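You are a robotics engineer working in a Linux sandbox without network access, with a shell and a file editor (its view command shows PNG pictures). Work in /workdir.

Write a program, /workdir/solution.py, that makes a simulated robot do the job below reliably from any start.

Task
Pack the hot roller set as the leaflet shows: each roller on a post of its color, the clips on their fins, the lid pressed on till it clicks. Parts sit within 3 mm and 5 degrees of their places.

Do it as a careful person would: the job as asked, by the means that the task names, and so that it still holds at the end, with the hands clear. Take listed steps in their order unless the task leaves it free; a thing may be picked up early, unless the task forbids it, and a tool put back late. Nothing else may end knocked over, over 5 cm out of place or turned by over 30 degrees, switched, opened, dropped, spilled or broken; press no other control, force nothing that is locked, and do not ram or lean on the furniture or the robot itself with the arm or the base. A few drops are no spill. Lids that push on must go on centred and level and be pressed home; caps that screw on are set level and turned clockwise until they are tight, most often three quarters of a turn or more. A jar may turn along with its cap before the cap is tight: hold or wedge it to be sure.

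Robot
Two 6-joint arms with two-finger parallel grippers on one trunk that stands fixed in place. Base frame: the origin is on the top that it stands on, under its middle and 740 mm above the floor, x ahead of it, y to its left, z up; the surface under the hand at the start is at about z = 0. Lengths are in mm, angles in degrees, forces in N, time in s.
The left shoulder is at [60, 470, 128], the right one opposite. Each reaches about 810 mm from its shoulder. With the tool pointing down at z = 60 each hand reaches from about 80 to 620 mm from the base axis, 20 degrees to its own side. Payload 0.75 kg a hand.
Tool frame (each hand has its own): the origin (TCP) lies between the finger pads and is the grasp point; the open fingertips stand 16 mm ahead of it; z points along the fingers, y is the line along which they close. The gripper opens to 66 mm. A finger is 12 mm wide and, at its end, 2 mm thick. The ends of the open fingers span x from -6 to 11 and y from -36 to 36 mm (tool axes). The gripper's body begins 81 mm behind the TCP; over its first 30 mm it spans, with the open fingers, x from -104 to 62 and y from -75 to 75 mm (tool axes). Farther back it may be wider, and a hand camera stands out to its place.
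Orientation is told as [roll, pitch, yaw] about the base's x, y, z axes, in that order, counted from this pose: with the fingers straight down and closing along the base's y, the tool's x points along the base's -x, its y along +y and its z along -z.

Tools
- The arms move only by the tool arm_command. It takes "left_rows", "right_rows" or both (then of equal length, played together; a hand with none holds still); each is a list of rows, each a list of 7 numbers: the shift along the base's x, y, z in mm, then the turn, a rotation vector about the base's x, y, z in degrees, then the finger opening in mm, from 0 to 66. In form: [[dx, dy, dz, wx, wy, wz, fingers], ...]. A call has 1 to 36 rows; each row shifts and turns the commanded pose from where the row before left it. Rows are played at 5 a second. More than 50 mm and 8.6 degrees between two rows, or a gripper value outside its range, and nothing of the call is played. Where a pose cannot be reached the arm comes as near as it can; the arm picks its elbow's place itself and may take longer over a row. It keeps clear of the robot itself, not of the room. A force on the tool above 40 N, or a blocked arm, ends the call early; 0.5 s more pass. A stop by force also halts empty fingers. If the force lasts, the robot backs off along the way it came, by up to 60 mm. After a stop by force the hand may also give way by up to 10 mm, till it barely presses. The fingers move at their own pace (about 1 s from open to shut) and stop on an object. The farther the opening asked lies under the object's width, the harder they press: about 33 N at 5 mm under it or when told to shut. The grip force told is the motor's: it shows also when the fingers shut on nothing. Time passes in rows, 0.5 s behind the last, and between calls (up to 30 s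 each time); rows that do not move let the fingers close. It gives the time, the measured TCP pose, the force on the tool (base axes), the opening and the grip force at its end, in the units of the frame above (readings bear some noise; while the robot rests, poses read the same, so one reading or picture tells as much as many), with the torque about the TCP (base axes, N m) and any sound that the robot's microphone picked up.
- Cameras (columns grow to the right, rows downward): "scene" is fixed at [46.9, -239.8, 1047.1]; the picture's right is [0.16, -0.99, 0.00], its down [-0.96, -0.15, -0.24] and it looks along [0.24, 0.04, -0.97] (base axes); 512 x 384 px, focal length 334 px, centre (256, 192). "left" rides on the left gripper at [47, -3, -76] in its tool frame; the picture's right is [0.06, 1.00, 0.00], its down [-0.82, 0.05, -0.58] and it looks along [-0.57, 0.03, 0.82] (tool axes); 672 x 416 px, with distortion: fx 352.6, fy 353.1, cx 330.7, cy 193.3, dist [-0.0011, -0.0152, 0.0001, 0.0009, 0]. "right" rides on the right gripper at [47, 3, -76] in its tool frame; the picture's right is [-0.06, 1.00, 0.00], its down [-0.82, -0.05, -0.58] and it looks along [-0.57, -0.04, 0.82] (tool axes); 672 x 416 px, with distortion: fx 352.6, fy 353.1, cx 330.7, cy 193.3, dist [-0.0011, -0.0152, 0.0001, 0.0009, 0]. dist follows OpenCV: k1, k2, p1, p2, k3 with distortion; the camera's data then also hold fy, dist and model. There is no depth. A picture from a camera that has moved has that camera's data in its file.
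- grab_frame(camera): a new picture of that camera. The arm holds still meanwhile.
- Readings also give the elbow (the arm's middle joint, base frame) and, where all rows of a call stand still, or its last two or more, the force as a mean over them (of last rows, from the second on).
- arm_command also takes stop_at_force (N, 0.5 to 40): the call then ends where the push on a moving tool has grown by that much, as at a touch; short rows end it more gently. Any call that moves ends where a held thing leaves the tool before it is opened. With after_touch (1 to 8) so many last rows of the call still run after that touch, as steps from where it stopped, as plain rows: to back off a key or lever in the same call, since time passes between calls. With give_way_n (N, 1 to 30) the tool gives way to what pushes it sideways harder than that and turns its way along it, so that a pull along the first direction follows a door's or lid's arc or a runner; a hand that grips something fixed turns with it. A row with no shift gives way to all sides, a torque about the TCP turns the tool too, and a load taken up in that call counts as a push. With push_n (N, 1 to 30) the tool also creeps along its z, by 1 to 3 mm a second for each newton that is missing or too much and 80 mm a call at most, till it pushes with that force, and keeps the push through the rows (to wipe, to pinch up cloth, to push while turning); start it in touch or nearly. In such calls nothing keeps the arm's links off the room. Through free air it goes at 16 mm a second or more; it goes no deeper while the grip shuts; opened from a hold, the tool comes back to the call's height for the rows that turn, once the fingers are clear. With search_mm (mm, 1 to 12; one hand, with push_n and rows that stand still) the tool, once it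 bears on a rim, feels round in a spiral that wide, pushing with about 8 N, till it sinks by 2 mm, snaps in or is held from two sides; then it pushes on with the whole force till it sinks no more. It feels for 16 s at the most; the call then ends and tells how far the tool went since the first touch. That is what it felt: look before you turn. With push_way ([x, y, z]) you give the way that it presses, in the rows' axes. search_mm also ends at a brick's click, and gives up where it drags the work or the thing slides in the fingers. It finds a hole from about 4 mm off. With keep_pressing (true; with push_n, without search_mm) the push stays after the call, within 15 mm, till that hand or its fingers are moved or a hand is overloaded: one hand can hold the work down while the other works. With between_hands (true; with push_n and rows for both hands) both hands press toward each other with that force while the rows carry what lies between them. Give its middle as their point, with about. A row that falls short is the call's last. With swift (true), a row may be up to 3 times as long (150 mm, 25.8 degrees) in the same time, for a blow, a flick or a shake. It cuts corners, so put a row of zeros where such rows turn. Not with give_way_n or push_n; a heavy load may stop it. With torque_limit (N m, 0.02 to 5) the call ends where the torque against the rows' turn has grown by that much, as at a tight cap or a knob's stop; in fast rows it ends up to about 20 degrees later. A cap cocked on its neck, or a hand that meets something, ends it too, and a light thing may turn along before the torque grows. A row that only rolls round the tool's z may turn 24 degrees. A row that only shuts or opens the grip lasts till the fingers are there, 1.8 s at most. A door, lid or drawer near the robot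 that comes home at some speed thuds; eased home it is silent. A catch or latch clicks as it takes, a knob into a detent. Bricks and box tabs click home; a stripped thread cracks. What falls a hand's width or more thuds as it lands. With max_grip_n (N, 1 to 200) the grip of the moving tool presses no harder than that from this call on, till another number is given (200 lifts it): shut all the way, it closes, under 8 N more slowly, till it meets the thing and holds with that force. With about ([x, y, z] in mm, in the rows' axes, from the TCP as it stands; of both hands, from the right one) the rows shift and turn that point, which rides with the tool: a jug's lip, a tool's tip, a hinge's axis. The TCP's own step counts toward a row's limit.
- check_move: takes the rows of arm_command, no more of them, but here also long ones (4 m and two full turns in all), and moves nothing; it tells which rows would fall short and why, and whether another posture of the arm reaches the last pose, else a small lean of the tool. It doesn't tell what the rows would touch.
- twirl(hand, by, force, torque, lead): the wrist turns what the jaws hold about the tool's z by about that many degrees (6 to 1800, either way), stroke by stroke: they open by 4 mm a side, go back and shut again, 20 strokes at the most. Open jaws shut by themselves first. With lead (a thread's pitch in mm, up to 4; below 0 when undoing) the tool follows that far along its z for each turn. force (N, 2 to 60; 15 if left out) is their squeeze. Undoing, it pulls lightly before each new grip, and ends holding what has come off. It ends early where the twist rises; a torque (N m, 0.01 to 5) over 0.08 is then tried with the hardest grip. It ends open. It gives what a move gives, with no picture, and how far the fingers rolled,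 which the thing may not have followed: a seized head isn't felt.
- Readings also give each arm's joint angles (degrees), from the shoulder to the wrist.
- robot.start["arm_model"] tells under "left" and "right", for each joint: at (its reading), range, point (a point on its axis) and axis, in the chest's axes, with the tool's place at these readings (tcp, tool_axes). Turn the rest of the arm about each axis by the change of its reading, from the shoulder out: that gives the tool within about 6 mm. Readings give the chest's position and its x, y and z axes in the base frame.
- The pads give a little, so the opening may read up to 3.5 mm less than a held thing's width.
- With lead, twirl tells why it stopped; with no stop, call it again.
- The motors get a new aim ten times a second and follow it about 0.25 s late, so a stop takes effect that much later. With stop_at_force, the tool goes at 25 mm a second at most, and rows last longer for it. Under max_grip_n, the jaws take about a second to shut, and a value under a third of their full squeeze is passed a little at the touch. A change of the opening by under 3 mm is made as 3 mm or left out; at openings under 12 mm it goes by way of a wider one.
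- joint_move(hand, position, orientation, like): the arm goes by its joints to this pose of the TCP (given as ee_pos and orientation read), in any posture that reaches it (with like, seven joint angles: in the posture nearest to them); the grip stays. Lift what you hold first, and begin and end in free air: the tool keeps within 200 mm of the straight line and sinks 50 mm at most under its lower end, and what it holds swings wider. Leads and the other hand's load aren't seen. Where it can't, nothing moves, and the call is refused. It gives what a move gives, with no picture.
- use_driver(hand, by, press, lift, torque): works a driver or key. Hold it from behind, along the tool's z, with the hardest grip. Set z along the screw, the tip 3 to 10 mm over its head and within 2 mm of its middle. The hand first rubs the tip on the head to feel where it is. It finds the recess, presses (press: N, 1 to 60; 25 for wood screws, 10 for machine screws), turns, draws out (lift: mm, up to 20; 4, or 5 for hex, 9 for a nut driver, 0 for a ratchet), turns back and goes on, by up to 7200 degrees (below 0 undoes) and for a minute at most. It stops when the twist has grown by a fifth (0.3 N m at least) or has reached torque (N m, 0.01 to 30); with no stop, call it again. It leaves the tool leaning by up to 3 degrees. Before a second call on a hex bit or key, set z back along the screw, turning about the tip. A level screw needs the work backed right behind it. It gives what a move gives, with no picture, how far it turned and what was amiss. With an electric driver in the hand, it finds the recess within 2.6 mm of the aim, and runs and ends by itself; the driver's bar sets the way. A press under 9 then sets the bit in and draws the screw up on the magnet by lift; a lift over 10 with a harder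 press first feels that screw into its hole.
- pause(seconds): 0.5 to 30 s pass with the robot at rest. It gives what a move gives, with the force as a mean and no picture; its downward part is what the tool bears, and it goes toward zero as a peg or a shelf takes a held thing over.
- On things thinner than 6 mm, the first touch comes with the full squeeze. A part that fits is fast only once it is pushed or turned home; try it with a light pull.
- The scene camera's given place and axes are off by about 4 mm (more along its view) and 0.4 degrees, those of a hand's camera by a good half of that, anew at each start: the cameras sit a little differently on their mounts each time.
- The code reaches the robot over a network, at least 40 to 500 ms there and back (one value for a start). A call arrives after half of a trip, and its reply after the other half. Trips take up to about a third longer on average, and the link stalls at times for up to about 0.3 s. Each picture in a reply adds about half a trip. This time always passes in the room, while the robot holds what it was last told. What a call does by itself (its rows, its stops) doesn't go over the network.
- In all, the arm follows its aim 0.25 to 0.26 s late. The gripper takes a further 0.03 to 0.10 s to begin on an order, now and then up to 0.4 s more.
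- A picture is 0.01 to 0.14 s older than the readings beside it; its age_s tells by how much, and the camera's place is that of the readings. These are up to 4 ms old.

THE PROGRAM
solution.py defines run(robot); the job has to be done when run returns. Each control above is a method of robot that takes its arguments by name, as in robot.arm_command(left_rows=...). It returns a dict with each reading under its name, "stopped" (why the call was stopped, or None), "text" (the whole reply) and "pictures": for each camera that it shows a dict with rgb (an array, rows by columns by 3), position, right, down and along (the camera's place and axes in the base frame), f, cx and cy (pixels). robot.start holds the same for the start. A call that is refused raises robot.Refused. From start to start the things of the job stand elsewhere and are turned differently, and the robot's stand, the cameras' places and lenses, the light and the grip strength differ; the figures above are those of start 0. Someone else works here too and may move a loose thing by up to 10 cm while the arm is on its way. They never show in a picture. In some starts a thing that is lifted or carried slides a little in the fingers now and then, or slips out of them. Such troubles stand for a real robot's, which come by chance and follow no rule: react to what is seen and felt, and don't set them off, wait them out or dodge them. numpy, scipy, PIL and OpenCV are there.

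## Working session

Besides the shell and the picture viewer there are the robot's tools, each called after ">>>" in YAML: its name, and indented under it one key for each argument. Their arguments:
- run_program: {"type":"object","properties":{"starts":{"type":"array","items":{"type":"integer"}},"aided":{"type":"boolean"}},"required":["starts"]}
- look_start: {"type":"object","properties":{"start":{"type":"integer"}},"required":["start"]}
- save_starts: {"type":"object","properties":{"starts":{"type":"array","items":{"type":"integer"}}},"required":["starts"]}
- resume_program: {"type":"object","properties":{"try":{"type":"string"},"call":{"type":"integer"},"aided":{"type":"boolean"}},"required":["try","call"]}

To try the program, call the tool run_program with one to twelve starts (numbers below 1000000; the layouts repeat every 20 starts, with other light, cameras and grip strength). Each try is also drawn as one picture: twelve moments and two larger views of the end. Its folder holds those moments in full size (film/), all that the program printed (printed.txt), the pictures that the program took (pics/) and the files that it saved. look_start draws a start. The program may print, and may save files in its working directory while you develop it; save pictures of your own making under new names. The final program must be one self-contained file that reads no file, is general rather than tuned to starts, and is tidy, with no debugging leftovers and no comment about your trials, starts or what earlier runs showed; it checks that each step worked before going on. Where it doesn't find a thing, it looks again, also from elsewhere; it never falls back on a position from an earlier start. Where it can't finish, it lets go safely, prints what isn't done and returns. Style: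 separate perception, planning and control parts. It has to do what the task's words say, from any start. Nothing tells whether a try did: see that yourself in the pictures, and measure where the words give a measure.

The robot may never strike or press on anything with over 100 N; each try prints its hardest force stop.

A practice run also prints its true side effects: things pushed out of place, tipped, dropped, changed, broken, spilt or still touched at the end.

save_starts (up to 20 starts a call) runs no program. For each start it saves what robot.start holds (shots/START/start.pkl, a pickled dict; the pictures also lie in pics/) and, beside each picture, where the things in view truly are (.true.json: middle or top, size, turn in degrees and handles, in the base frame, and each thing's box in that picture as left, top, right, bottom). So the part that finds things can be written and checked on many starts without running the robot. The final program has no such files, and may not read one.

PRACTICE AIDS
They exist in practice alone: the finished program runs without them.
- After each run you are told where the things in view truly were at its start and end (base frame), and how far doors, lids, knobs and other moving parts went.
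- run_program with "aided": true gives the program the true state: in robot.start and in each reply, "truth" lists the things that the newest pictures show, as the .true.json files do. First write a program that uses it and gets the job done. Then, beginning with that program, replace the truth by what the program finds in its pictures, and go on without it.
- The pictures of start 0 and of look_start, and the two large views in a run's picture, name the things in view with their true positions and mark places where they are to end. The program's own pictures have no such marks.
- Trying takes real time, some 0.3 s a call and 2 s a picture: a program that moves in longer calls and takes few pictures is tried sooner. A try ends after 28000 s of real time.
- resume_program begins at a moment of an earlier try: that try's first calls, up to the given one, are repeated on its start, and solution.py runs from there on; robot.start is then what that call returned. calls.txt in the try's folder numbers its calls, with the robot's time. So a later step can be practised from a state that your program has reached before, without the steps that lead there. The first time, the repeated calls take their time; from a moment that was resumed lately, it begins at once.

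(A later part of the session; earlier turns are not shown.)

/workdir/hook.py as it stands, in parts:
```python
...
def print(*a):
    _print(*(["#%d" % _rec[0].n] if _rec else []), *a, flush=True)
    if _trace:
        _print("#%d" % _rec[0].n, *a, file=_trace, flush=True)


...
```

```bash
cd /workdir && python3 - <<'E'
from PIL import Image, ImageDraw
import glob,os
for d,o in (('runs/034_start312','a'),('runs/035_start348','b'),('runs/035_start359','c')):
    fs=sorted(glob.glob(d+'/pics/*.png'))[-9:]
    W=Image.new('RGB',(1512,936))
    for i,f in enumerate(fs):
        im=Image.open(f).resize((504,312)); ImageDraw.Draw(im).text((4,4),os.path.basename(f),fill=(255,0,0)); W.paste(im,(504*(i%3),312*(i//3)))
    W.save(f'/tmp/chk_{o}.png')
    print(d,[ (os.path.basename(f), round(os.path.getmtime(f)-os.path.getmtime(fs[0]))) for f in fs])
E
ls -la --time-style=full-iso runs/034_start312 runs/035_start348 runs/035_start359 runs/035_start357 | grep -v '^total'
```

```text
runs/034_start312 [('415_right.png', 0), ('421_right.png', 0), ('425_right.png', 0), ('434_right.png', 0), ('436_right.png', 0), ('438_right.png', 0), ('440_right.png', 0), ('443_right.png', 0), ('445_right.png', 0)]
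runs/035_start348 [('473_left.png', 0), ('475_left.png', 0), ('483_left.png', 0), ('487_left.png', 0), ('496_right.png', 0), ('498_right.png', 0), ('501_right.png', 0), ('503_right.png', 0), ('509_right.png', 0)]
runs/035_start359 [('477_right.png', 0), ('482_right.png', 0), ('490_right.png', 0), ('498_right.png', 0), ('500_right.png', 0), ('502_right.png', 0), ('504_right.png', 0), ('511_right.png', 0), ('515_right.png', 0)]
runs/034_start312:
drwxr-xr-x   4 agent agent   4096 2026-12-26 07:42:05.247116035 +0000 .
drwxr-xr-x 169 agent agent   4096 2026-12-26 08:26:05.403212530 +0000 ..
drwxr-xr-x   2 agent agent  20480 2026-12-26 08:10:32.210575728 +0000 .link
drwxr-xr-x   2 agent agent  12288 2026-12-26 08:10:28.670968279 +0000 pics
-rw-r--r--   1 agent agent     51 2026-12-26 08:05:55.511168310 +0000 printed.txt
-rw-r--r--   1 agent agent 105447 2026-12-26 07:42:04.892306842 +0000 solution.py

runs/035_start348:
drwxr-xr-x   4 agent agent   4096 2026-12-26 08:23:41.127207257 +0000 .
drwxr-xr-x 169 agent agent   4096 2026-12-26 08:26:05.403212530 +0000 ..
drwxr-xr-x   2 agent agent  24576 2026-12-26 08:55:08.046335526 +0000 .link
drwxr-xr-x   2 agent agent  12288 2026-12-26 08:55:07.776644272 +0000 pics
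-rw-r--r--   1 agent agent     57 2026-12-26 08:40:44.095244646 +0000 printed.txt
-rw-r--r--   1 agent agent 105447 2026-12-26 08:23:40.698259491 +0000 solution.py

runs/035_start357:
drwxr-xr-x   4 agent agent    4096 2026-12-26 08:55:06.491276166 +0000 .
drwxr-xr-x 169 agent agent    4096 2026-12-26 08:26:05.403212530 +0000 ..
-rw-r--r--   1 agent agent   11059 1970-01-01 00:00:00.000000000 +0000 calls.txt
drwxr-xr-x   2 agent agent    4096 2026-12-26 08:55:06.363276161 +0000 film
-rw-r--r--   1 agent agent 1585800 1970-01-01 00:00:00.000000000 +0000 film.png
drwxr-xr-x   2 agent agent   12288 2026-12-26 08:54:33.968778397 +0000 pics
-rw-r--r--   1 agent agent      28 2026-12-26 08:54:50.825607912 +0000 printed.txt
-rw-r--r--   1 agent agent  105447 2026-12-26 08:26:05.409178245 +0000 solution.py

runs/035_start359:
drwxr-xr-x   4 agent agent   4096 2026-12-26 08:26:00.597120682 +0000 .
drwxr-xr-x 169 agent agent   4096 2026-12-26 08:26:05.403212530 +0000 ..
drwxr-xr-x   2 agent agent  28672 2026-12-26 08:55:06.612255511 +0000 .link
drwxr-xr-x   2 agent agent  12288 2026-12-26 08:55:06.240650134 +0000 pics
-rw-r--r--   1 agent agent    110 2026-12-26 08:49:53.683264733 +0000 printed.txt
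-rw-r--r--   1 agent agent 105447 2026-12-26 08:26:00.132318370 +0000 solution.py
```

View /tmp/chk_a.png

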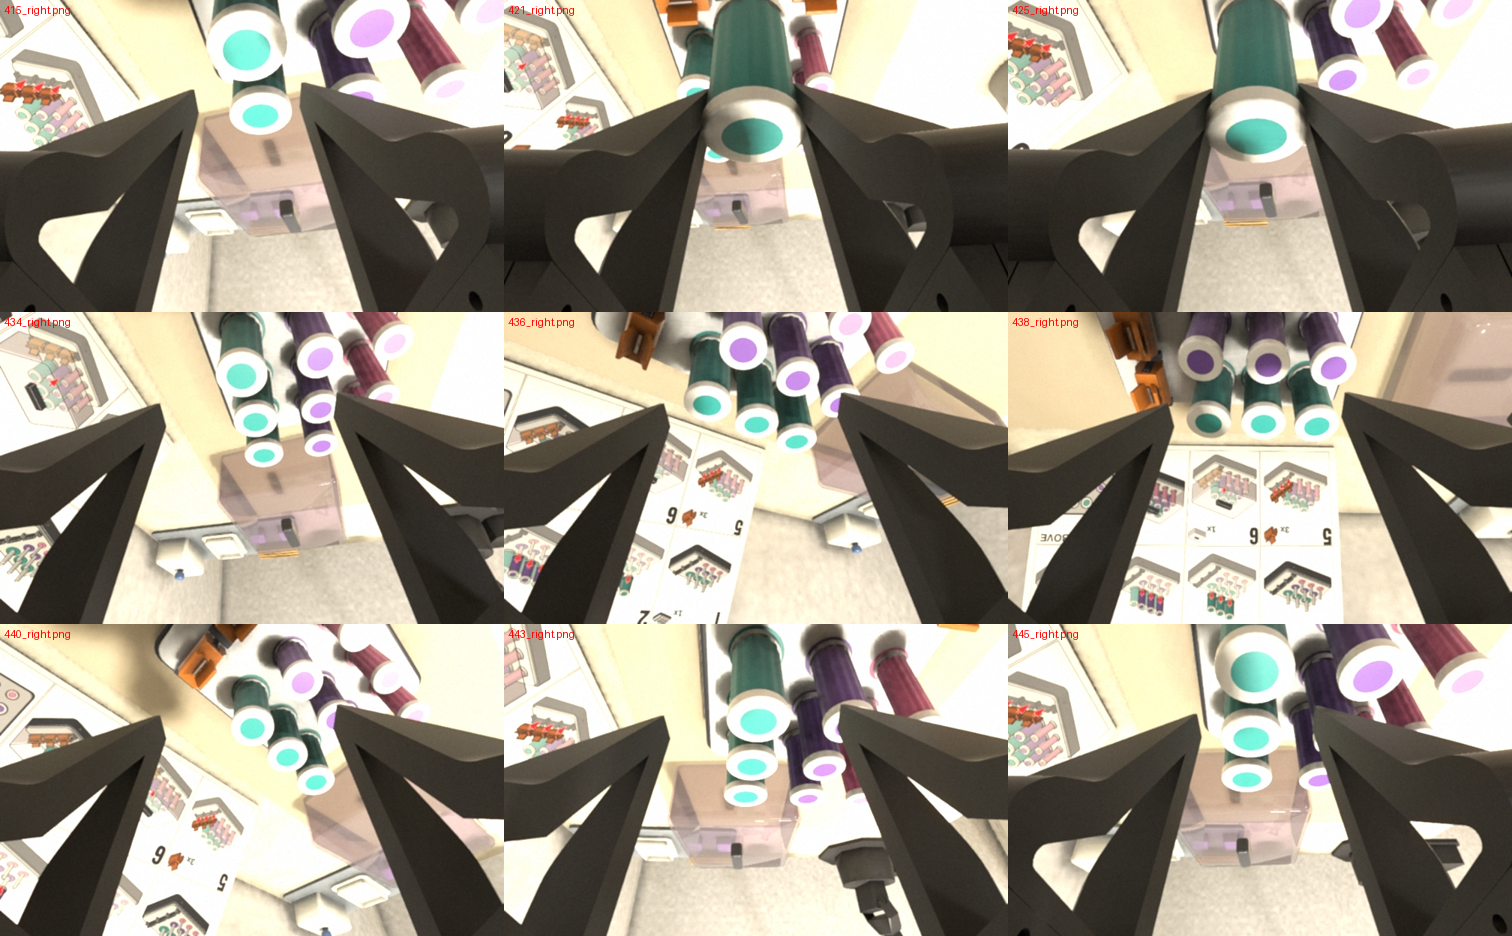

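View /tmp/chk_b.png

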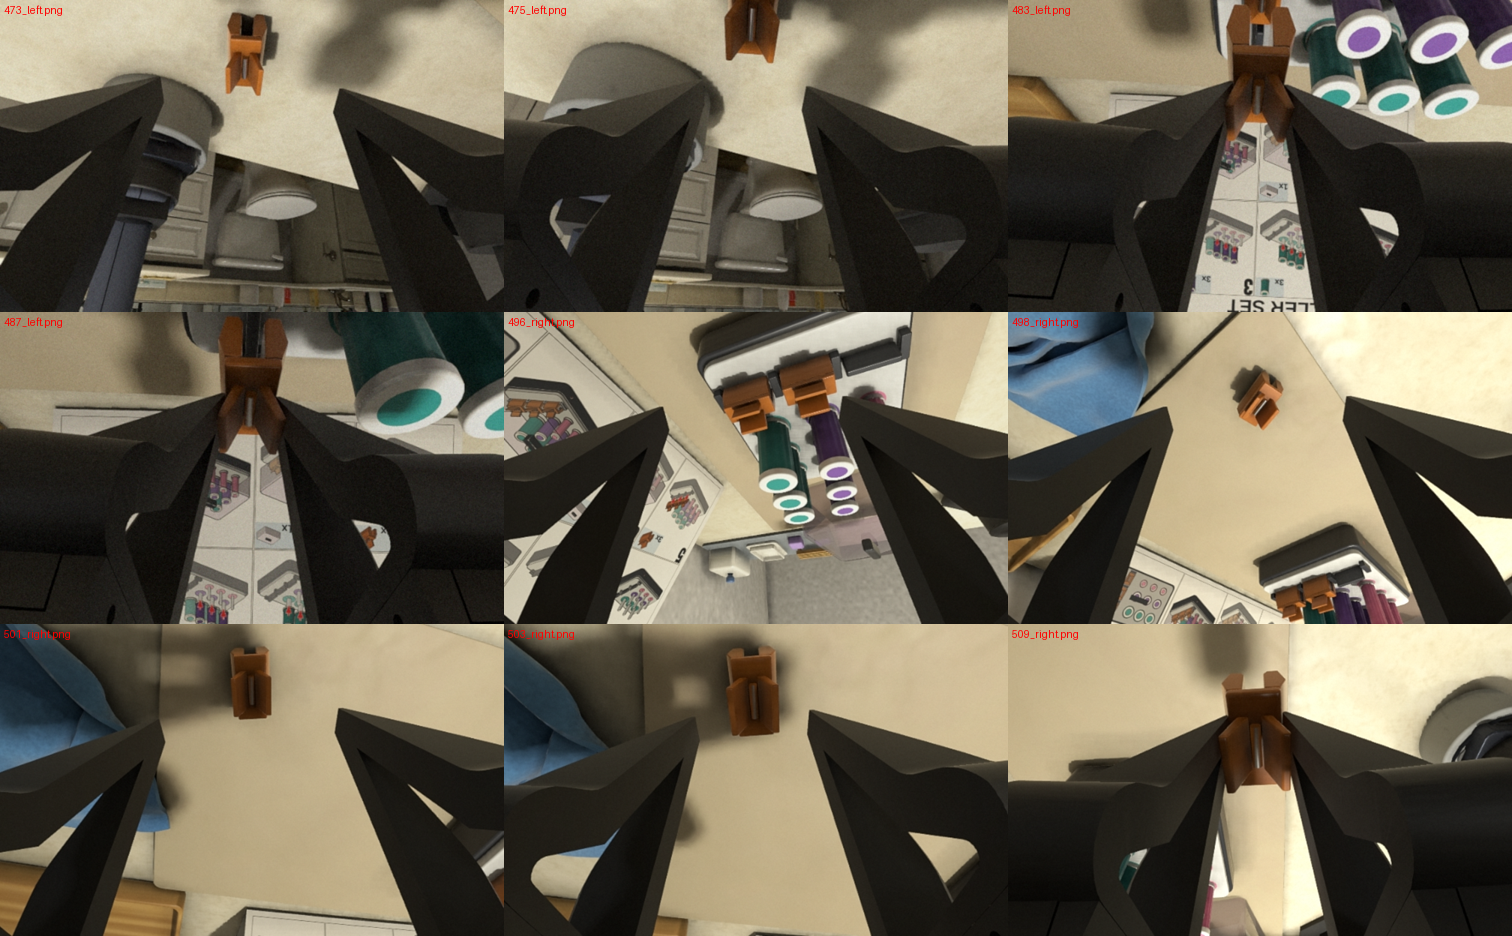

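View /tmp/chk_c.png

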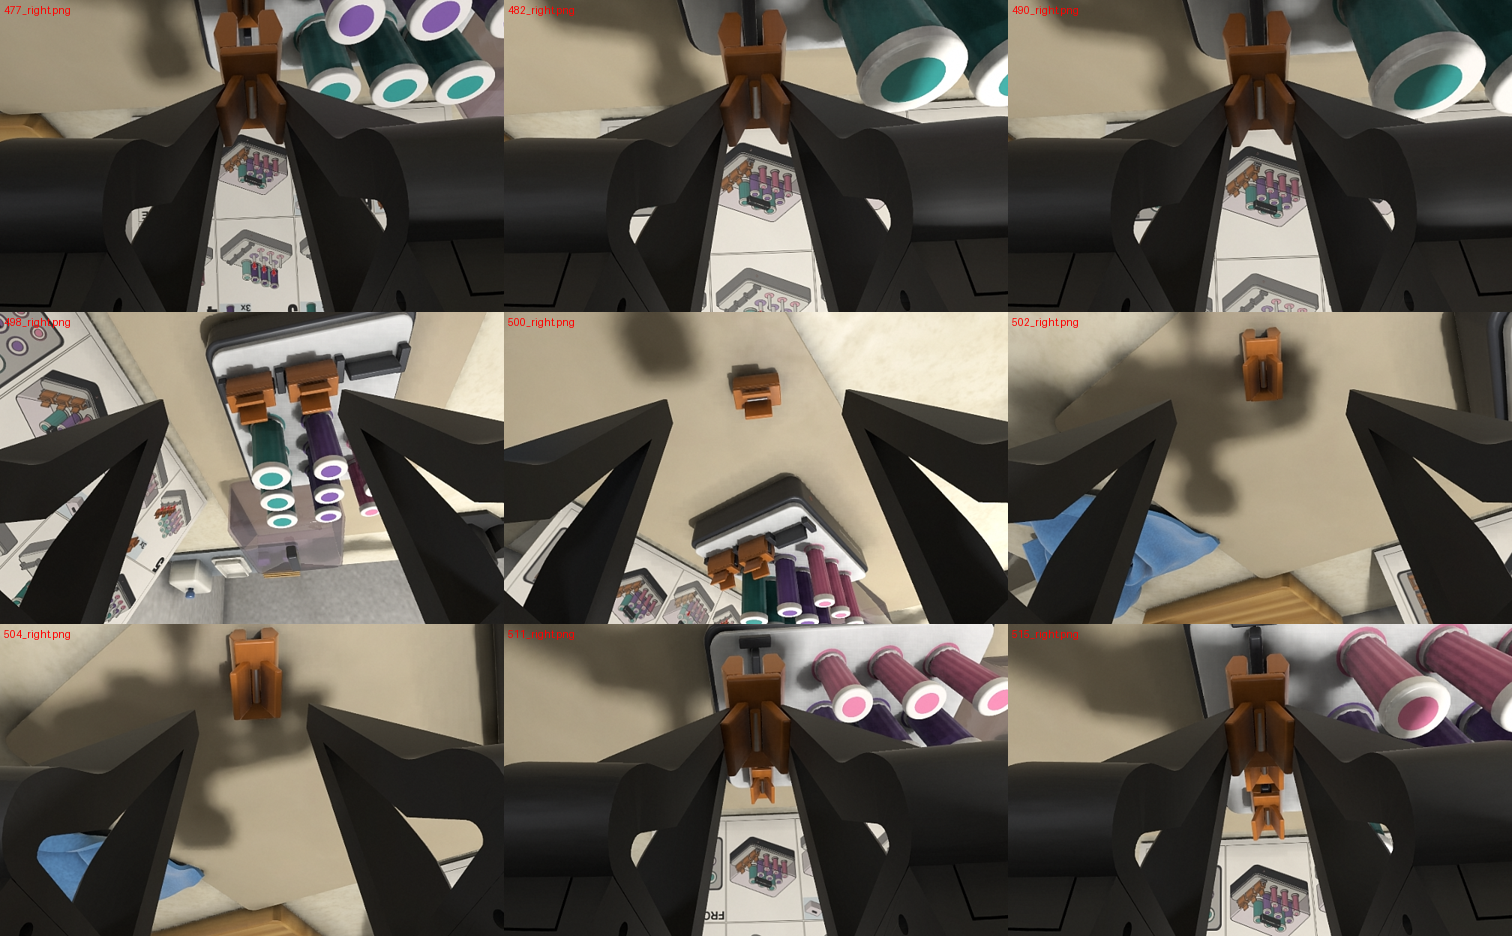

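```bash
cd /workdir; grep -n "def check" -A62 src/60_job.py; cat build.sh; cat hook.py | head -60; ls dev*.py; ls runs/034_start312/pics/*.png | xargs -n1 basename | tr '\n' ' '
```

```text
316:    def check(self, slots, arm, least=1):
317-        """Look whether these things sit in their slots; those with too few votes for it count as loose again."""
318-        scene = self.scene
319-        middle = np.mean([scene.seated(slot).middle for slot in slots], axis=0)
320-        votes = dict.fromkeys(slots, 0)
321-        for swing in (25, -10, -40, 5) if arm is self.right else (-25, 10, 40, -5):
322-            view = self.look_at(arm, middle, 190 + slots[0].shape.radius + 3 * len(slots), swing, 18)
323-            if scene.locate_case(view):
324-                votes = {slot: votes[slot] + scene.verdict(slot, view) for slot in slots}
325-                slots = [slot for slot in slots if votes[slot] < 1]
326-            if not slots:
327-                break
328-        slots = [slot for slot in slots if votes[slot] < least]
329-        if not slots:
330-            return
331-        scene.filled = [slot for slot in scene.filled if slot not in slots]
332-        scene.loose += [scene.seated(slot) for slot in slots]
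333-        self.update(slots[0].shape, [view])
334-        raise Setback(f"the {slots[0].shape.name} does not sit right")
335-
336-    def set_down(self, arm, goal):
337-        """Set the held thing down on the bench."""
338-        scene, thing = self.scene, Thing(arm.load.shape, goal)
339-        with self.trying(arm.putting(goal)):
340-            self.travel(arm, plan_hover(arm, goal, thing.middle))
341-            scene.update([self.measure_load(arm)])
342-            if room_at(thing.middle, thing.shape, scene.things()) < 0:
343-                raise Setback(f"the place for the {thing.shape.name} is taken")
344-            self.travel(arm, arm.putting(raised(goal, 75)))
345-            arm.go(arm.putting(raised(goal, 30)))
346-            self.measure_load(arm)
347-            arm.feel(arm.putting(raised(goal, 12)))
348-            arm.feel(arm.putting(raised(goal, -12)), 5, 3)
349-        self.release(arm)
350-        scene.loose.append(thing)
351-
352-    def find_fallen(self, arm, fallen):
353-        """Look where a thing that has slipped out of the hand has come to lie; at the case, it may lean."""
354-        scene, shape = self.scene, fallen.shape
355-        before, below = scene.loose_of(shape), np.r_[fallen.middle[:2], 30 + shape.middle[2]]
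356-
357-        def found():
358-            return [thing for thing in scene.loose_of(shape) if not nearest(thing, before, 25)]
359-
360-        self.update(shape, [self.look_at(arm, below, 380, 0, 0)])
361-        for thing in found():
362-            if scene.at_case(thing):
363-                self.study(shape, thing.middle)
364-        if not found():
365-            scene.hints[shape] += [below, scene.case.middle + 30 * UP]
366-            any(found() for _ in self.seek(shape))
367-
368-    def free_hand(self):
369-        """After a setback: set down what a hand still holds, or look where it has fallen."""
370-        for arm in self.arms:
371-            if arm.holding:
372-                self.use(arm)
373-                arm.go(lifted(arm.tool, arm.load))
374-                goal = plan_setting_down(arm, self.scene)
375-                if goal is None:
376-                    raise Setback(f"there is no room to set the {arm.load.shape.name} down")
377-                self.set_down(arm, goal)
378-            elif not arm.opening:
#!/bin/sh
# build.sh [extra files]: development build;  build.sh final: the final program
cd /workdir
if [ "$1" = final ]; then cat src/[1-6]*.py > solution.py; else cat src/[1-6]*.py hook.py "$@" > solution.py; fi
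python3 -c "import solution" && wc -l solution.py


# ---- development hook (not part of the final program) ----
import pickle, time, traceback


class Recorder:
    def __init__(self, robot):
        self.robot, self.start, self.n, self.Refused, self.t = robot, robot.start, 0, robot.Refused, 0.0
        self.file = open("log.pkl", "wb")
        self.keep(robot.start)

    def keep(self, entry):
        pickle.dump(entry, self.file)
        self.file.flush()

    def __getattr__(self, name):
        def call(**args):
            self.n += 1
            try:
                reply = getattr(self.robot, name)(**args)
            except self.robot.Refused as e:
                self.keep((name, args, {"refused": str(e)}))
                raise
            kept = dict(reply)
            kept["pictures"] = {c: dict(p, rgb=cv2.imencode(".png", p["rgb"])[1]) for c, p in reply.get("pictures", {}).items()}
            self.keep((name, args, kept))
            self.t = reply.get("time", self.t)
            if name == "grab_frame" and _job and _job[0].scene:
                j = _job[0]
                pickle.dump(dict(k=self.n, cal={a.side: (a.calibration.values, a.balance) for a in j.arms},
                                 calibrated=bool(j.right.calibration.values.any()), case=j.scene.case.pose,
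                                 loose=[(t.shape.name, t.pose, t.studied) for t in j.scene.loose],
                                 hints={s.name: list(v) for s, v in j.scene.hints.items()},
                                 loads={a.side: a.load and (a.load.shape.name, a.load.pose) for a in j.arms},
                                 filled=[s.name for s in j.scene.filled]), _meta)
                _meta.flush()
            return reply
        return call


_run, _print, _rec, _job, _meta, _trace = run, print, [], [], None, None


def _told(x):
    if isinstance(x, Transfer):
        return f"<{x.arm.side[0]}{x.cost:.0f} {_told(x.thing)} lean {leans(x.thing.pose @ x.grip):.0f}>{leans(x.goal @ x.grip):.0f} w{x.width:.0f} " + ("SLOT>" if x.slot else f"to {_told(Thing(x.thing.shape, x.goal))}>")
    if isinstance(x, Thing):
        return f"{x.shape.name.split()[0]}{x.middle.round().astype(int).tolist()}t{x.tilt:.0f}{'L' * x.studied}".replace(" ", "")
    if isinstance(x, np.ndarray):
        return str((x[:3, 3] if x.shape == (4, 4) else x).round().astype(int).tolist()).replace(" ", "")
    if isinstance(x, (list, tuple)):
        return f"[{len(x)}]" if len(x) > 3 else "[" + ",".join(map(_told, x)) + "]"
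    if isinstance(x, float):
        return f"{x:.1f}"
    return getattr(x, "name", None) or getattr(x, "side", None) or ("v" if isinstance(x, View) else str(x))


def _traced(owner, name):
    inner = getattr(owner, name)
dev.py
dev_drop.py
dev_lid.py
dev_lidtest.py
dev_probe.py
dev_push.py
000_left.png 000_right.png 000_scene.png 003_left.png 006_left.png 008_left.png 011_left.png 013_left.png 016_left.png 018_left.png 022_right.png 025_right.png 027_right.png 030_right.png 032_right.png 035_right.png 037_right.png 040_right.png 042_right.png 045_right.png 049_left.png 053_right.png 055_right.png 058_right.png 067_right.png 072_right.png 080_right.png 083_right.png 085_right.png 088_right.png 095_right.png 100_right.png 110_right.png 113_right.png 115_right.png 117_right.png 124_right.png 129_right.png 137_right.png 139_right.png 142_right.png 144_right.png 151_right.png 155_right.png 164_right.png 166_right.png 169_right.png 171_right.png 178_right.png 182_right.png 190_right.png 192_right.png 194_right.png 197_right.png 203_right.png 207_right.png 216_right.png 219_right.png 221_right.png 223_right.png 230_right.png 234_right.png 242_right.png 244_right.png 246_right.png 248_right.png 250_right.png 257_right.png 261_right.png 269_right.png 271_right.png 273_right.png 275_right.png 282_right.png 286_right.png 293_right.png 296_right.png 298_right.png 300_right.png 306_right.png 310_right.png 318_right.png 320_right.png 322_right.png 324_right.png 331_right.png 335_right.png 345_right.png 347_right.png 349_right.png 351_right.png 357_right.png 362_right.png 371_right.png 373_right.png 375_right.png 377_right.png 380_right.png 383_left.png 385_left.png 388_left.png 394_left.png 398_left.png 407_left.png 411_right.png 413_right.png 415_right.png 421_right.png 425_right.png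 434_right.png 436_right.png 438_right.png 440_right.png 443_right.png 445_right.png 
```

```bash
cd /workdir && cat src/30_perception.py
```

```text
# ==================================================================================================
# Perception
# ==================================================================================================

PALETTE = {"teal": (40, 135, 120), "purple": (105, 62, 140), "pink": (205, 95, 125),
           "orange": (160, 80, 25), "white": (215, 205, 195), "dark": (55, 52, 50),
           "steel": (160, 150, 140), "lilac": (135, 112, 108), "clear": (160, 135, 115), "ground": (185, 160, 125)}
LOOKS = list(PALETTE)
NEUTRAL = (225, 205, 182)             # the tint that all colours fade to in sheen and shade
HUES = {"teal": (155, 19, 0.19), "purple": (62, 22, 0.16), "pink": (0, 24, 0.24), "orange": (-60, 16, 0.48)}
WOOD_HUE, WOOD_REDNESS = -63, 0.28    # wood has nearly the colour of the clips, but stays under both of these


def contrast(inside, outside):
    """The mix of red, green and blue that falls from one look to the other, and little at a shadow."""
    first, second = np.array(PALETTE[inside], float), np.array(PALETTE[outside], float)
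    pair = {inside, outside}
    if inside == outside or pair in ({"steel", "white"}, {"steel", "ground"}):
        return np.zeros(3)
    if inside == "clear":
        return unit([0.25, 0.75, -0.8])
    if "dark" in pair or pair == {"lilac", "white"}:
        return unit(first - second)
    if inside in HUES and outside not in HUES:
        return unit(first - unit(second) * (first @ unit(second)))
    if outside in HUES and inside not in HUES:
        return unit(unit(first) * (second @ unit(first)) - second)
    return unit(unit(first) - unit(second))


CONTRASTS = np.array([[contrast(inside, outside) for outside in LOOKS] for inside in LOOKS])


class View:
    """A picture, the pose of its camera, and which of its pixels the robot hides."""

    def __init__(self, picture, balance=(1, 1, 1)):
        balanced = np.minimum(picture["rgb"] * np.array(balance), 255 * min(balance))      # glare stays white
        self.rgb = cv2.GaussianBlur(balanced.astype(np.float32), (0, 0), 0.8)
        self.size, self.glare = np.array(self.rgb.shape[1::-1]), picture["rgb"].max(2) > 235
        self.matrix = np.array([[picture["f"], 0, picture["cx"]],
                                [0, picture.get("fy", picture["f"]), picture["cy"]], [0, 0, 1]])
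        self.distortion = np.array(picture.get("dist", np.zeros(5)), float)
        axes = np.column_stack([picture["right"], picture["down"], picture["along"]])
        self.camera = pose(Rotation.from_matrix(axes).as_matrix(), picture["position"])
        self.hidden = np.zeros(self.rgb.shape[:2], bool)
        self.tints = self.measure_tints()
        self.colours = {name: tint > 1 for name, tint in self.tints.items()}

    def measure_tints(self):
        """For each colour, how strongly each pixel has it; from 1 on there is no doubt."""
        logs = np.log(self.rgb / np.array(NEUTRAL, np.float32) + 0.03)
        red, blue = logs[..., 0] - logs[..., 1], logs[..., 2] - (logs[..., 0] + logs[..., 1]) / 2
        hue, strength = np.degrees(np.arctan2(blue, red)), np.hypot(red, blue)
        lit = self.rgb.max(2) > 22
        tints = {name: (lit & (abs(wrap(hue - middle)) < spread)) * strength / enough
                 for name, (middle, spread, enough) in HUES.items()}
        tints["orange"] *= (hue > WOOD_HUE) | (red > WOOD_REDNESS)
        return tints

    def unmasked(self):
        view = copy(self)
        view.hidden = np.zeros_like(self.hidden)
        return view

    @property
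    def place(self):
        return self.camera[:3, 3]

    def ahead(self, points):
        return (points - self.place) @ self.camera[:3, 2]

    def project(self, points):
        seen = (np.asarray(points, float) - self.place) @ self.camera[:3, :3]
        depth = np.maximum(seen[..., 2], 1.0)
        x, y = np.clip(seen[..., 0] / depth, -20, 20), np.clip(seen[..., 1] / depth, -20, 20)
        k1, k2, p1, p2, k3 = self.distortion
        square = np.minimum(x * x + y * y, 2.0)
        gain = 1 + square * (k1 + square * (k2 + square * k3))
        bent = np.stack([x * gain + 2 * p1 * x * y + p2 * (square + 2 * x * x),
                         y * gain + 2 * p2 * x * y + p1 * (square + 2 * y * y)], -1)
        return bent * np.diag(self.matrix)[:2] + self.matrix[:2, 2]

    def rays(self, pixels):
        flat = cv2.undistortPoints(np.array(pixels, float).reshape(-1, 1, 2), self.matrix, self.distortion)
        rays = np.column_stack([flat.reshape(-1, 2), np.ones(len(flat))]) @ self.camera[:3, :3].T
        return rays / np.linalg.norm(rays, axis=1, keepdims=True)

    def at_height(self, pixels, height):
        rays = self.rays(pixels)
        return self.place + rays * ((height - self.place[2]) / np.minimum(rays[:, 2], -1e-3))[:, None]

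    def shows(self, pixels, border=4):
        """Which of these pixels lie in the picture and are not hidden by the robot."""
        inside = ((pixels > border) & (pixels < self.size - 1 - border)).all(-1)
        columns, rows = np.moveaxis(np.clip(pixels, 0, self.size - 1).astype(int), -1, 0)
        return inside & ~self.hidden[rows, columns]

    def sample(self, image, pixels):
        pixels = pixels.astype(np.float32)
        return cv2.remap(image.astype(np.float32, copy=False), pixels[..., 0], pixels[..., 1], cv2.INTER_LINEAR)


def trace(view, pixels, things):
    """The solid that each pixel shows (None for the ground), and how far away it is."""
    rays = view.rays(pixels)
    nearest, met = np.full(len(rays), np.inf), np.full(len(rays), None)
    for thing in things:
        origin, local = apply(inverse(thing.pose), view.place), rays @ thing.pose[:3, :3]
        for solid in thing.shape.solids:
            depth = solid.depths(origin, local)
            nearer = depth < nearest
            nearest[nearer], met[nearer] = depth[nearer], solid
    return met, nearest


def first_met(view, pixel, things):
    """About where a small thing is that shows at this pixel: just before the things, or on the ground."""
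    depth = min(trace(view, [pixel], things)[1][0] - 30, length(view.at_height([pixel], 25)[0] - view.place))
    return view.place + depth * view.rays([pixel])[0]


def outline(view, thing, spacing=3.0):
    """Points along the outlines of the thing's solids, their outward normals, and their solids."""
    points, normals, solids = [np.zeros((0, 3))], [np.zeros((0, 2))], []
    for solid in thing.shape.solids:
        corners = apply(thing.pose, solid.points)
        if view.ahead(corners).max() < 15:
            continue
        pixels = view.project(corners)
        first = cv2.convexHull(pixels.astype(np.float32), returnPoints=False).ravel()
        second = np.roll(first, -1)
        sides = pixels[second] - pixels[first]
        lengths = np.linalg.norm(sides, axis=1) + 1e-9
        ends = np.r_[0, np.cumsum(lengths)]
        along = np.arange(spacing / 2, ends[-1], max(spacing, ends[-1] / 600))
        side = np.searchsorted(ends, along) - 1
        share = ((along - ends[side]) / lengths[side])[:, None]
        depths = view.ahead(corners)[:, None]
        near, far = (1 - share) / depths[first[side]], share / depths[second[side]]
        valid = (np.minimum(depths[first[side]], depths[second[side]]) > 15).ravel()
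        points.append(((near * corners[first[side]] + far * corners[second[side]]) / (near + far))[valid])
        normals.append((sides[side, ::-1] * [1, -1] / lengths[side, None])[valid])
        solids += [solid] * int(valid.sum())
    return np.vstack(points), np.vstack(normals), np.array(solids, object)


def find_edges(view, things, others, reach):
    """Seek the things' outlines in the picture, up to reach pixels from where they should be.

    Gives the outline points that ought to show, their normals, and how far out each edge was
    found (nan where there is none).
    """
    points, normals, solids = (np.concatenate(part) for part in zip(*(outline(view, t) for t in things)))
    pixels = view.project(points)
    keep = view.shows(pixels)
    points, normals, solids, pixels = points[keep], normals[keep], solids[keep], pixels[keep]
    if not keep.any():
        return points, normals, np.zeros(0)
    inner, inner_depth = trace(view, pixels - 0.7 * normals, things + others)
    outer, outer_depth = trace(view, pixels + 1.5 * normals, things + others)
    depth = np.linalg.norm(points - view.place, axis=1)
    mix = CONTRASTS[[LOOKS.index(solid.look) for solid in solids],
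                    [LOOKS.index(solid.look if solid else "ground") for solid in outer]]
    keep = (inner == solids) & (inner_depth > depth - 40) & (outer_depth > depth - 6) & mix.any(1)
    points, normals, pixels, mix = points[keep], normals[keep], pixels[keep], mix[keep]
    if not keep.any():
        return points, normals, np.zeros(0)
    steps = np.arange(-reach - 1, reach + 1.01, 0.5)
    profile = np.einsum("nsc,nc->ns", view.sample(view.rgb, pixels[:, None] + steps[:, None] * normals[:, None]), mix)
    fall, steps = profile[:, :-2] - profile[:, 2:], steps[1:-1]
    best = (fall * np.exp(-0.5 * (steps / reach) ** 2))[:, 1:-1].argmax(1) + 1
    before, peak, after = (fall[np.arange(len(best)), best + k] for k in (-1, 0, 1))
    offsets = steps[best] + np.clip(0.25 * (before - after) / np.minimum(before - 2 * peak + after, -1e-6), -0.5, 0.5)
    found = (peak > 0.5 + 0.01 * abs(profile).max(1)) & (best > 1) & (best < len(steps) - 2)
    return points, normals, np.where(found, offsets, np.nan)


@dataclass
class Fit:
    motion: np.ndarray          # takes the things from where they were thought to be to where they are
    edges: int                  # how many outline points lie on an edge
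    expected: int               # how many ought to
    information: np.ndarray     # of a small turn about the first thing's middle, and a shift

    @property
    def share(self):
        return self.edges / max(self.expected, 1)


def fit_outlines(views, things, others, spread, axes=np.eye(3), reaches=(8, 6, 4, 3, 2, 2)):
    """Move the things, as one body, till their outlines lie on the pictures' edges.

    spread tells how far they may be turned about and shifted along the axes.
    """
    pivot, step = things[0].middle, np.zeros(6)
    both = np.kron(np.eye(2), axes)
    prior = both @ np.diag(1 / np.array(spread, float) ** 2) @ both.T
    for reach in reaches:
        moved = [Thing(thing.shape, nudged(thing.pose, step, pivot)) for thing in things]
        slopes, offsets = [], []
        for view in views:
            points, normals, found = find_edges(view, moved, others, reach)
            pixels, centre = view.project(points), moved[0].middle
            slopes.append(np.column_stack(
                [((view.project(apply(nudged(np.eye(4), small, centre), points)) - pixels) * normals).sum(1) / 0.01
                 for small in 0.01 * np.eye(6)]))
            offsets.append(found)
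        slopes, offsets = np.vstack(slopes), np.concatenate(offsets)
        expected, slopes, offsets = len(offsets), slopes[~np.isnan(offsets)], offsets[~np.isnan(offsets)]
        change, scale = np.zeros(6), max(reach / 4, 0.6)
        for width in (2 * scale, scale, scale):
            weights = 0.5 / (1 + ((offsets - slopes @ change) / width) ** 2) / max(scale, 1)
            information = slopes.T @ (slopes * weights[:, None])
            change = np.linalg.solve(information + prior, slopes.T @ (weights * offsets) - prior @ step)
        step = step + change
    edges = int((abs(offsets - slopes @ change) < 1.2).sum())
    return Fit(nudged(np.eye(4), step, pivot), edges, expected, information)


def search_case(view):
    """The case's pose by its pattern of coloured discs, and how much of the pattern was seen."""
    cell, half = 2.5, 44
    xs, ys = np.arange(40, 640, cell), np.arange(-450, 450, cell)
    deck = BOARD_TOP + DECK_HEIGHT
    pixels = view.project(np.stack([*np.meshgrid(xs, ys, indexing="ij"), np.full((len(xs), len(ys)), deck)], -1))
    maps = np.dstack([view.sample(view.colours[colour] & ~view.hidden, pixels) for colour in POST_ROWS])
    best = (0.0, None)
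    for yaw in range(0, 360, 4):
        pattern = np.zeros((2 * half + 1, 2 * half + 1, 3), np.float32)
        cv2.circle(pattern, (half, half), half, (-0.5, -0.5, -0.5), -1)
        for k, (colour, x) in enumerate(POST_ROWS.items()):
            radius = (ROLLER_RADIUS[colour] + 1.7) / cell
            for y in POST_COLUMNS:
                row, column, _ = about_z(yaw) @ [x, y - POST_COLUMNS[1], 0] / cell + half
                cv2.circle(pattern, (round(column), round(row)), round(radius),
                           tuple(np.where(np.arange(3) == k, (16 / cell / radius) ** 2, -0.5)), -1)
        _, score, _, (column, row) = cv2.minMaxLoc(cv2.matchTemplate(maps, pattern, cv2.TM_CCORR))
        if score > best[0]:
            middle = pose(about_z(yaw), [xs[row + half], ys[column + half], deck])
            best = (score, middle @ pose(place=[0, -POST_COLUMNS[1], 0]))
    return best[1], best[0] / (9 * np.pi * (16 / cell) ** 2)


def white_balance(view, case):
    """The gains that give the case's deck its proper white, judged where it does not glare."""
    deck = ~grown(~paint(view, [case], "white") | view.hidden, 4) & ~grown(view.glare, 1)
    gains = np.array(PALETTE["white"]) / np.median(view.rgb[deck], axis=0) if deck.sum() > 200 else np.ones(3)
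    return gains / gains.mean()


def search_lid(view, in_bounds):
    """The poses that the lid may have, by dark bars like its handle; the likeliest first."""
    cell, half = 2.5, 24
    xs, ys = np.arange(20, 660, cell), np.arange(-500, 720, cell)
    level = BOARD_TOP + LID_HEIGHT - 8
    pixels = view.project(np.stack([*np.meshgrid(xs, ys, indexing="ij"), np.full((len(xs), len(ys)), level)], -1))
    shown = view.shows(pixels)
    light = np.log(view.sample(view.rgb.mean(2), pixels) + 10)
    dark = np.where(shown, np.clip(np.median(light[shown]) - light, 0, 0.8), 0.3).astype(np.float32)
    scores, yaws = [], np.arange(0, 180, 6)
    for yaw in yaws:
        bar, rim = (cv2.fillConvexPoly(np.zeros((2 * half + 1, 2 * half + 1), np.float32), np.round(
            (rectangle(*size) @ about_z(yaw)[:2, :2].T / cell + half)[:, ::-1]).astype(np.int32), 1)
            for size in ((14, 68), (50, 108)))
        scores.append(cv2.matchTemplate(dark, bar / bar.sum() - (rim - bar) / (rim - bar).sum(), cv2.TM_CCORR))
    best, which, poses = np.max(scores, 0), np.argmax(scores, 0), []
    for _ in range(4):
        _, score, _, (column, row) = cv2.minMaxLoc(best)
        place = np.array([xs[row + half], ys[column + half], BOARD_TOP])
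        if score > 0.2 and in_bounds(place):
            poses.append(pose(about_z(yaws[which[row, column]]), place))
        cv2.circle(best, (column, row), half, 0, -1)
    return poses


def align_colours(view, things, reach=45):
    """The small turn of the things about the camera that lays their colours best on the picture's."""
    score = np.zeros((2 * reach + 1, 2 * reach + 1), np.float32)
< truncated lines 282-367 >
...t < 135 or thing.studied else 0.3
    fit = fit_outlines(views, [thing], others, (tilt, tilt, 10, 5, 5, 1.5))
    thing.pose = fit.motion @ thing.pose
    return fit.share * (fit.edges > 15)


def explain_resting(views, votes, k, pixel, shape, others, ground):
    """The part, in one of its rests, that a blob of the k-th view belongs to; or None."""
    best, most = None, 0.0
    for rest, period in shape.rests:
        thing = rest_on_blob(views, votes, k, pixel, shape, rest, period, ground)
        score, voters, whole = support(views, votes, thing)
        quality = score / max(voters, 1) - 0.1 * (thing.tilt / 90) ** 2
        if quality * voters > most and voters > 0.35 * whole:
            share = settle(views, thing, others)
            if share > max(0.75 - 0.5 * quality, 0.55) and share * quality * voters > most:
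                best, most = thing, share * quality * voters
                if quality > 0.75 and share > 0.85:
                    break
    if best or shape is CLIP:
        return best
    thing = under_cap(views[k], pixel, shape, ground)
    return thing if settle(views, thing, others) > 0.75 else None


def agreement(views, thing, others):
    """How well the thing's outlines, as it is posed, lie on the pictures' edges."""
    return fit_outlines(views, [thing], others, [1, 1, 1, 1.5, 1.5, 1.5], reaches=(5, 3, 2))


def sight_case(view, expected):
    """The case as this one view has it, however far off the camera's pose may be, and its fit."""
    starts = [start for start in (search_case(view)[0], expected) if start is not None]
    guesses = [Thing(CASE, align_colours(view, [Thing(CASE, start)], 70) @ start) for start in starts]
    return best_outlined([view], guesses, [], (4, 4, 4, 20, 20, 20))


def triangulate(views, maps, k, pixel):
    """The point behind this pixel of the k-th view at which the maps of all views are highest."""
    places = np.vstack([views[k].at_height([pixel], height) for height in range(10, 230, 3)])
    return places[np.argmax(sum(view.sample(own, view.project(places)[None])[0] for view, own in zip(views, maps)))]


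def tilts(shape):
    """Turns that sample all the ways in which a part can be tilted."""
    step, rolls = (30, range(0, 180, 30)) if shape is CLIP else (20, [0])
    return [about_z(yaw) @ about_y(tilt) @ about_z(roll) for tilt in range(step // 2, 180, step) for roll in rolls
            for yaw in np.linspace(0, 360, round(360 / step * np.sin(np.radians(tilt))), endpoint=False)]


def climb(thing, score):
    """The pose near the thing's with the highest score."""
    for size, axis in product((6, 6, 3, 3, 1.5), np.diag([2, 2, 2, 1, 1, 1])):
        thing = max((Thing(thing.shape, nudged(thing.pose, way * size * axis, thing.middle)) for way in (0, -1, 1)),
                    key=score)
    return thing


def best_outlined(views, guesses, others, spread, reaches=(10, 8, 6, 4, 3, 2, 2)):
    """Of the guesses, each fitted to the pictures' edges, the one that they bear out best, and its fit."""
    fits = [(guess, fit_outlines(views, [guess], others, spread, reaches=reaches)) for guess in guesses]
    guess, fit = max(fits, key=lambda each: each[1].edges * each[1].share)
    return replace(guess, pose=fit.motion @ guess.pose), fit


def explain_leaning(views, votes, k, pixel, shape, others):
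    """The pose of a part that may lean on something, from views of several sides, and its fit."""
    place = triangulate(views, [cv2.GaussianBlur(np.maximum(own, 0), (0, 0), 12) for own in votes], k, pixel)
    votes = [own.copy() for own in votes]
    enlarged = Thing(shape, pose(2 * np.eye(3), place - 2 * shape.middle))
    for view, own in zip(views, votes):
        rows, columns = np.nonzero((own < 0) & paint(view, [enlarged]))
        if len(rows):
            covered = trace(view, np.column_stack([columns, rows]), others)[1] < length(place - view.place) - 8
            own[rows[covered], columns[covered]] = 0

    def score(thing):
        return support(views, votes, thing)[0]

    guesses = sorted((Thing(shape, pose(axes, place - axes @ shape.middle)) for axes in tilts(shape)), key=score)
    thing, fit = best_outlined(views, [climb(guess, score) for guess in guesses[-10:]], others, (10, 10, 10, 5, 5, 5))
    if shape is not CLIP:
        thing.pose[:3, :3] = about_z(heading(thing.pose[:3, 2])) @ about_y(thing.tilt)      # its y stays level
    return thing, fit


def darkness(view, known):
    """For each pixel: up to 1 where it is darker than what lies around it, -1 where not, 0 where it cannot tell."""
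    light = np.log(view.rgb.mean(2) + 10)
    light[view.hidden] = np.percentile(light[~view.hidden], 25)
    around = cv2.morphologyEx(light, cv2.MORPH_CLOSE, cv2.getStructuringElement(cv2.MORPH_ELLIPSE, (45, 45)))
    votes = np.interp(around - light, (0.2, 0.5), (-1, 1)) - 2 * np.any(list(view.colours.values()), axis=0)
    votes[view.hidden | (grown(paint(view, known, "dark"), 3) & (votes > 0))] = 0
    return np.maximum(votes, -1).astype(np.float32)


def search_handle(views, near, known):
    """The likeliest poses of the lid's handle near this place, however it is tilted, from views of several sides."""
    votes = [darkness(view, known) for view in views]
    steps, heights = np.arange(-240, 241, 4), BOARD_TOP + LID_HEIGHT + np.arange(-28, 90, 4)
    places = np.stack(np.meshgrid(near[0] + steps, near[1] + steps, heights), -1).reshape(len(steps), -1, 3)
    scores = sum(view.sample(cv2.GaussianBlur(own, (0, 0), 6), view.project(places)) for view, own in zip(views, votes))

    def score(thing):
        return support(views, votes, thing)[0]

    handles = []
    for _ in range(4):
        place = places.reshape(-1, 3)[scores.argmax()]
        scores[np.linalg.norm(places - place, axis=-1) < 35] = -np.inf
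        turns = (about_z(yaw) @ about_x(pitch) for yaw in range(0, 180, 15) for pitch in range(-45, 46, 15))
        handle = max((Thing(HANDLE, pose(axes, place - axes @ HANDLE.middle)) for axes in turns), key=score)
        handles.append(climb(handle, score))
    return sorted(handles, key=score, reverse=True)


def explain_lid(views, handle, others):
    """The pose of a lid that may lean on something, from where its handle is, and its fit."""
    level, spread = about_z(heading(handle.pose[:3, 1]) - 90), (6, 6, 6, 5, 5, 5)

    def best_rolled(pitch):
        turns = [level @ about_x(pitch) @ about_y(roll) for roll in range(-48, 49, 12)]
        guesses = [Thing(LID, pose(axes, handle.middle - axes @ HANDLE.middle), studied=True) for axes in turns]
        return best_outlined(views, guesses, others, spread, (14, 10, 5))[0]

    return best_outlined(views, [best_rolled(pitch) for pitch in range(-40, 41, 10)], others, spread)


def cap_evidence(views, roller, others):
    """Above 0 if the views show a roller's tinted disc and its plain hole where its pose has them, else below."""
    radius, votes = ROLLER_RADIUS[roller.shape.colour], 0.0
    for view, (z, way) in product(views, ((0, -1), (ROLLER_HEIGHT, 1))):
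        sight = view.place - apply(roller.pose, [0, 0, z])
        facing = way * roller.pose[:3, 2] @ unit(sight)
        rings = view.project(apply(roller.pose, [prism(circle(k * radius), z) for k in (0.1, 0.25, 0.4, 0.8)]))
        if facing > 0.25 and view.shows(rings).all() and trace(view, rings[-1], others)[1].min() > length(sight) - 20:
            colours = view.sample(view.rgb, rings)
            middle, rim = colours[:-1].mean((0, 1)), np.median(colours[-1], 0) + 1
            tint = length(np.cross(middle, rim)) / (rim @ rim)
            votes += way * (facing - 0.25) * np.interp(tint, (0.02, 0.08), (-1, 1))
    return votes


def largest_blob(views, votes, in_bounds):
    """The view that has the largest patch of votes about a part's size, the patch's middle and its pixels; or None."""
    blobs = []
    for k, view in enumerate(views):
        patches = cv2.morphologyEx((votes[k] > 0.8).astype(np.uint8), cv2.MORPH_OPEN, np.ones((3, 3)))
        count, labels, stats, centres = cv2.connectedComponentsWithStats(patches)
        for label in range(1, count):
            place = view.at_height([centres[label]], 35)[0]
            distance = length(place - view.place)
            area = stats[label, 4] * (distance / view.matrix[0, 0]) ** 2
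            if 70 < area < 9000 and stats[label, 4] > 25 and distance < 620 and in_bounds(place):
                blobs.append((stats[label, 4], k, centres[label], labels == label))
    return max(blobs, key=lambda blob: blob[0])[1:] if blobs else None


def find_parts(views, shape, known, ground, in_bounds):
    """The parts of this shape that the views show besides the known things, and the places where
    their colour shows but no such part. Three views also show parts that lean on something."""
    found, unexplained, spent = [], [], [np.zeros_like(view.hidden) for view in views]
    for _ in range(8):
        others = known + found
        votes = [evidence(view, shape.colour, others) for view in views]
        blob = largest_blob(views, [own * ~used for own, used in zip(votes, spent)], in_bounds)
        if not blob:
            break
        k, pixel, patch = blob
        thing = explain_resting(views, votes, k, pixel, shape, others, ground)
        plain = agreement(views, thing, others) if thing and len(views) > 2 else Fit(np.eye(4), 0, 0, None)
        if len(views) > 2 and plain.share < 0.85 and len(unexplained) < 2:
            leaning, fit = explain_leaning(views, votes, k, pixel, shape, others)
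            if fit.share > 0.6 and fit.edges > max(60, 1.12 * plain.edges):
                thing = leaning
        if thing:
            thing.studied = len(views) > 2
            found.append(thing)
        else:
            spent[k] |= patch
            unexplained.append(first_met(views[k], pixel, others))
    return found, unexplained


def slid(held, fingers, angle, ahead=0.0, along=0.0):
    """The held thing turned and shifted between the pads."""
    axes, pivot = fingers.pose[:3, :3], apply(fingers.pose, PAD)
    return Thing(held.shape, nudged(held.pose, np.r_[axes @ [0, angle, 0], axes @ [ahead, 0, along]], pivot))


def slide_to_colour(view, held, fingers, known):
    """The turn and shift between the pads with which the held thing best covers its colour."""
    votes = evidence(view, held.shape.colour, known)

    @lru_cache(maxsize=None)
    def score(slide):
        return votes[paint(view, [slid(held, fingers, *slide)], held.shape.colour)].sum() - 2 * length(slide) ** 2

    best = (0, 0, 0)
    for step in (6, 6, 6, 6, 3, 3, 3, 1.5, 1.5, 1.5):
        best = max(product(*((x, x - step, x + step) for x in best)), key=score)
    return best


def fit_held(view, held, fingers, known):
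    """The pose of the held thing as the hand's camera shows it, and the share of its outline that was found."""
    view, axes = view.unmasked(), fingers.pose[:3, :3]

    def fitted(start, others, spread=(0.5, 3, 1, 3, 1, 3)):
        fit = fit_outlines([view], [start], others + [fingers], spread, axes, (10, 8, 6, 4, 3, 2))
        return Thing(start.shape, fit.motion @ start.pose), fit

    if held.shape is LID:
        slides = product(range(-20, 21, 4), (-6, 0, 6), (-3, 0, 3, 6))
        tries = (fitted(slid(Thing(HELD_LID, held.pose), fingers, *slide), []) for slide in slides)
        thing, fit = fitted(max(tries, key=lambda each: each[1].edges)[0], [])
    else:
        stayed = fitted(held, known, (0.3, 0.2, 0.5, 1, 1, 1))
        moved = fitted(slid(held, fingers, *slide_to_colour(view, held, fingers, known)), known)
        rise = np.clip((moved[0].middle - stayed[0].middle)[2], 0, 5)       # things seldom slide upward
        thing, fit = moved if moved[1].edges > (1.12 + 0.1 * rise) * stayed[1].edges else stayed
    return thing.pose, fit.share


class Calibration:
    """Turns an arm's readings into its true pose: joint offsets, sag, and how the camera sits."""

    SPREAD = np.array([2.0] * 6 + [0.5] * 2 + [0.25] * 3 + [1.7] * 3)

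    def __init__(self, kinematics):
        self.kinematics, self.values = kinematics, np.zeros(len(self.SPREAD))

    def offsets(self, joints, values):
        upper, fore = np.sin(np.radians([joints[1], joints[1] + joints[2]]))
        return values[:6] + [0, values[6] * (upper + 0.45 * fore), values[7] * fore, 0, 0, 0]

    def true_pose(self, read):
        joints = self.kinematics.joints(read)
        return self.kinematics.forward(joints + self.offsets(joints, self.values))

    def read_pose(self, true):
        joints = self.kinematics.joints(true)
        return self.kinematics.forward(joints - self.offsets(joints - self.values[:6], self.values))

    def camera(self, joints, mount, values=None):
        values = self.values if values is None else values
        tool = self.kinematics.forward(joints + self.offsets(joints, values))
        return tool @ mount @ pose(turn(values[8:11]), values[11:])


@dataclass
class Sighting:
    """The case as one hand's camera saw it."""
    calibration: Calibration
    joints: np.ndarray
    mount: np.ndarray
    case: np.ndarray            # in the camera's frame
    weight: np.ndarray          # turns an error of that pose into standard deviations


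def sighting(calibration, joints, mount, view, case, fit):
    both = np.kron(np.eye(2), view.camera[:3, :3])
    covariance = np.linalg.inv(both.T @ fit.information @ both + 1e-4 * np.eye(6))
    covariance += np.diag([0.1, 0.1, 0.07, 0.25, 0.25, 0.4]) ** 2
    return Sighting(calibration, joints, mount, inverse(view.camera) @ case,
                    np.linalg.cholesky(np.linalg.inv(covariance)).T)


def calibrate(sightings, case):
    """Set the arms' calibrations so that all sightings agree. Gives the case's pose and each misfit."""
    arms = list({id(seen.calibration): seen.calibration for seen in sightings}.values())
    count = len(Calibration.SPREAD)

    def placed(x):
        return pose(about_z(x[0]), x[1:4])

    def errors(x):
        rows = []
        for seen in sightings:
            values = x[4 + count * arms.index(seen.calibration):][:count]
            local = inverse(seen.calibration.camera(seen.joints, seen.mount, values)) @ placed(x)
            shift = apply(local, CASE.middle) - apply(seen.case, CASE.middle)
            rows.append(seen.weight @ np.r_[turn_of(local[:3, :3] @ seen.case[:3, :3].T), shift])
        return np.array(rows)

    def residuals(x):
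        misfit = errors(x)
        misfit = misfit / (1 + (misfit ** 2).mean(1, keepdims=True) / 9) ** 0.25
        return np.r_[misfit.ravel(), x[4:] / np.tile(Calibration.SPREAD, len(arms)),
                     (x[3] - BOARD_TOP - DECK_HEIGHT) / 0.5]

    guess = np.concatenate([[heading(case[:3, 0])], case[:3, 3]] + [arm.values for arm in arms])
    x = least_squares(residuals, guess, max_nfev=30).x
    for k, arm in enumerate(arms):
        arm.values = x[4 + count * k:][:count]
    return placed(x), np.sqrt((errors(x) ** 2).mean(1))
```

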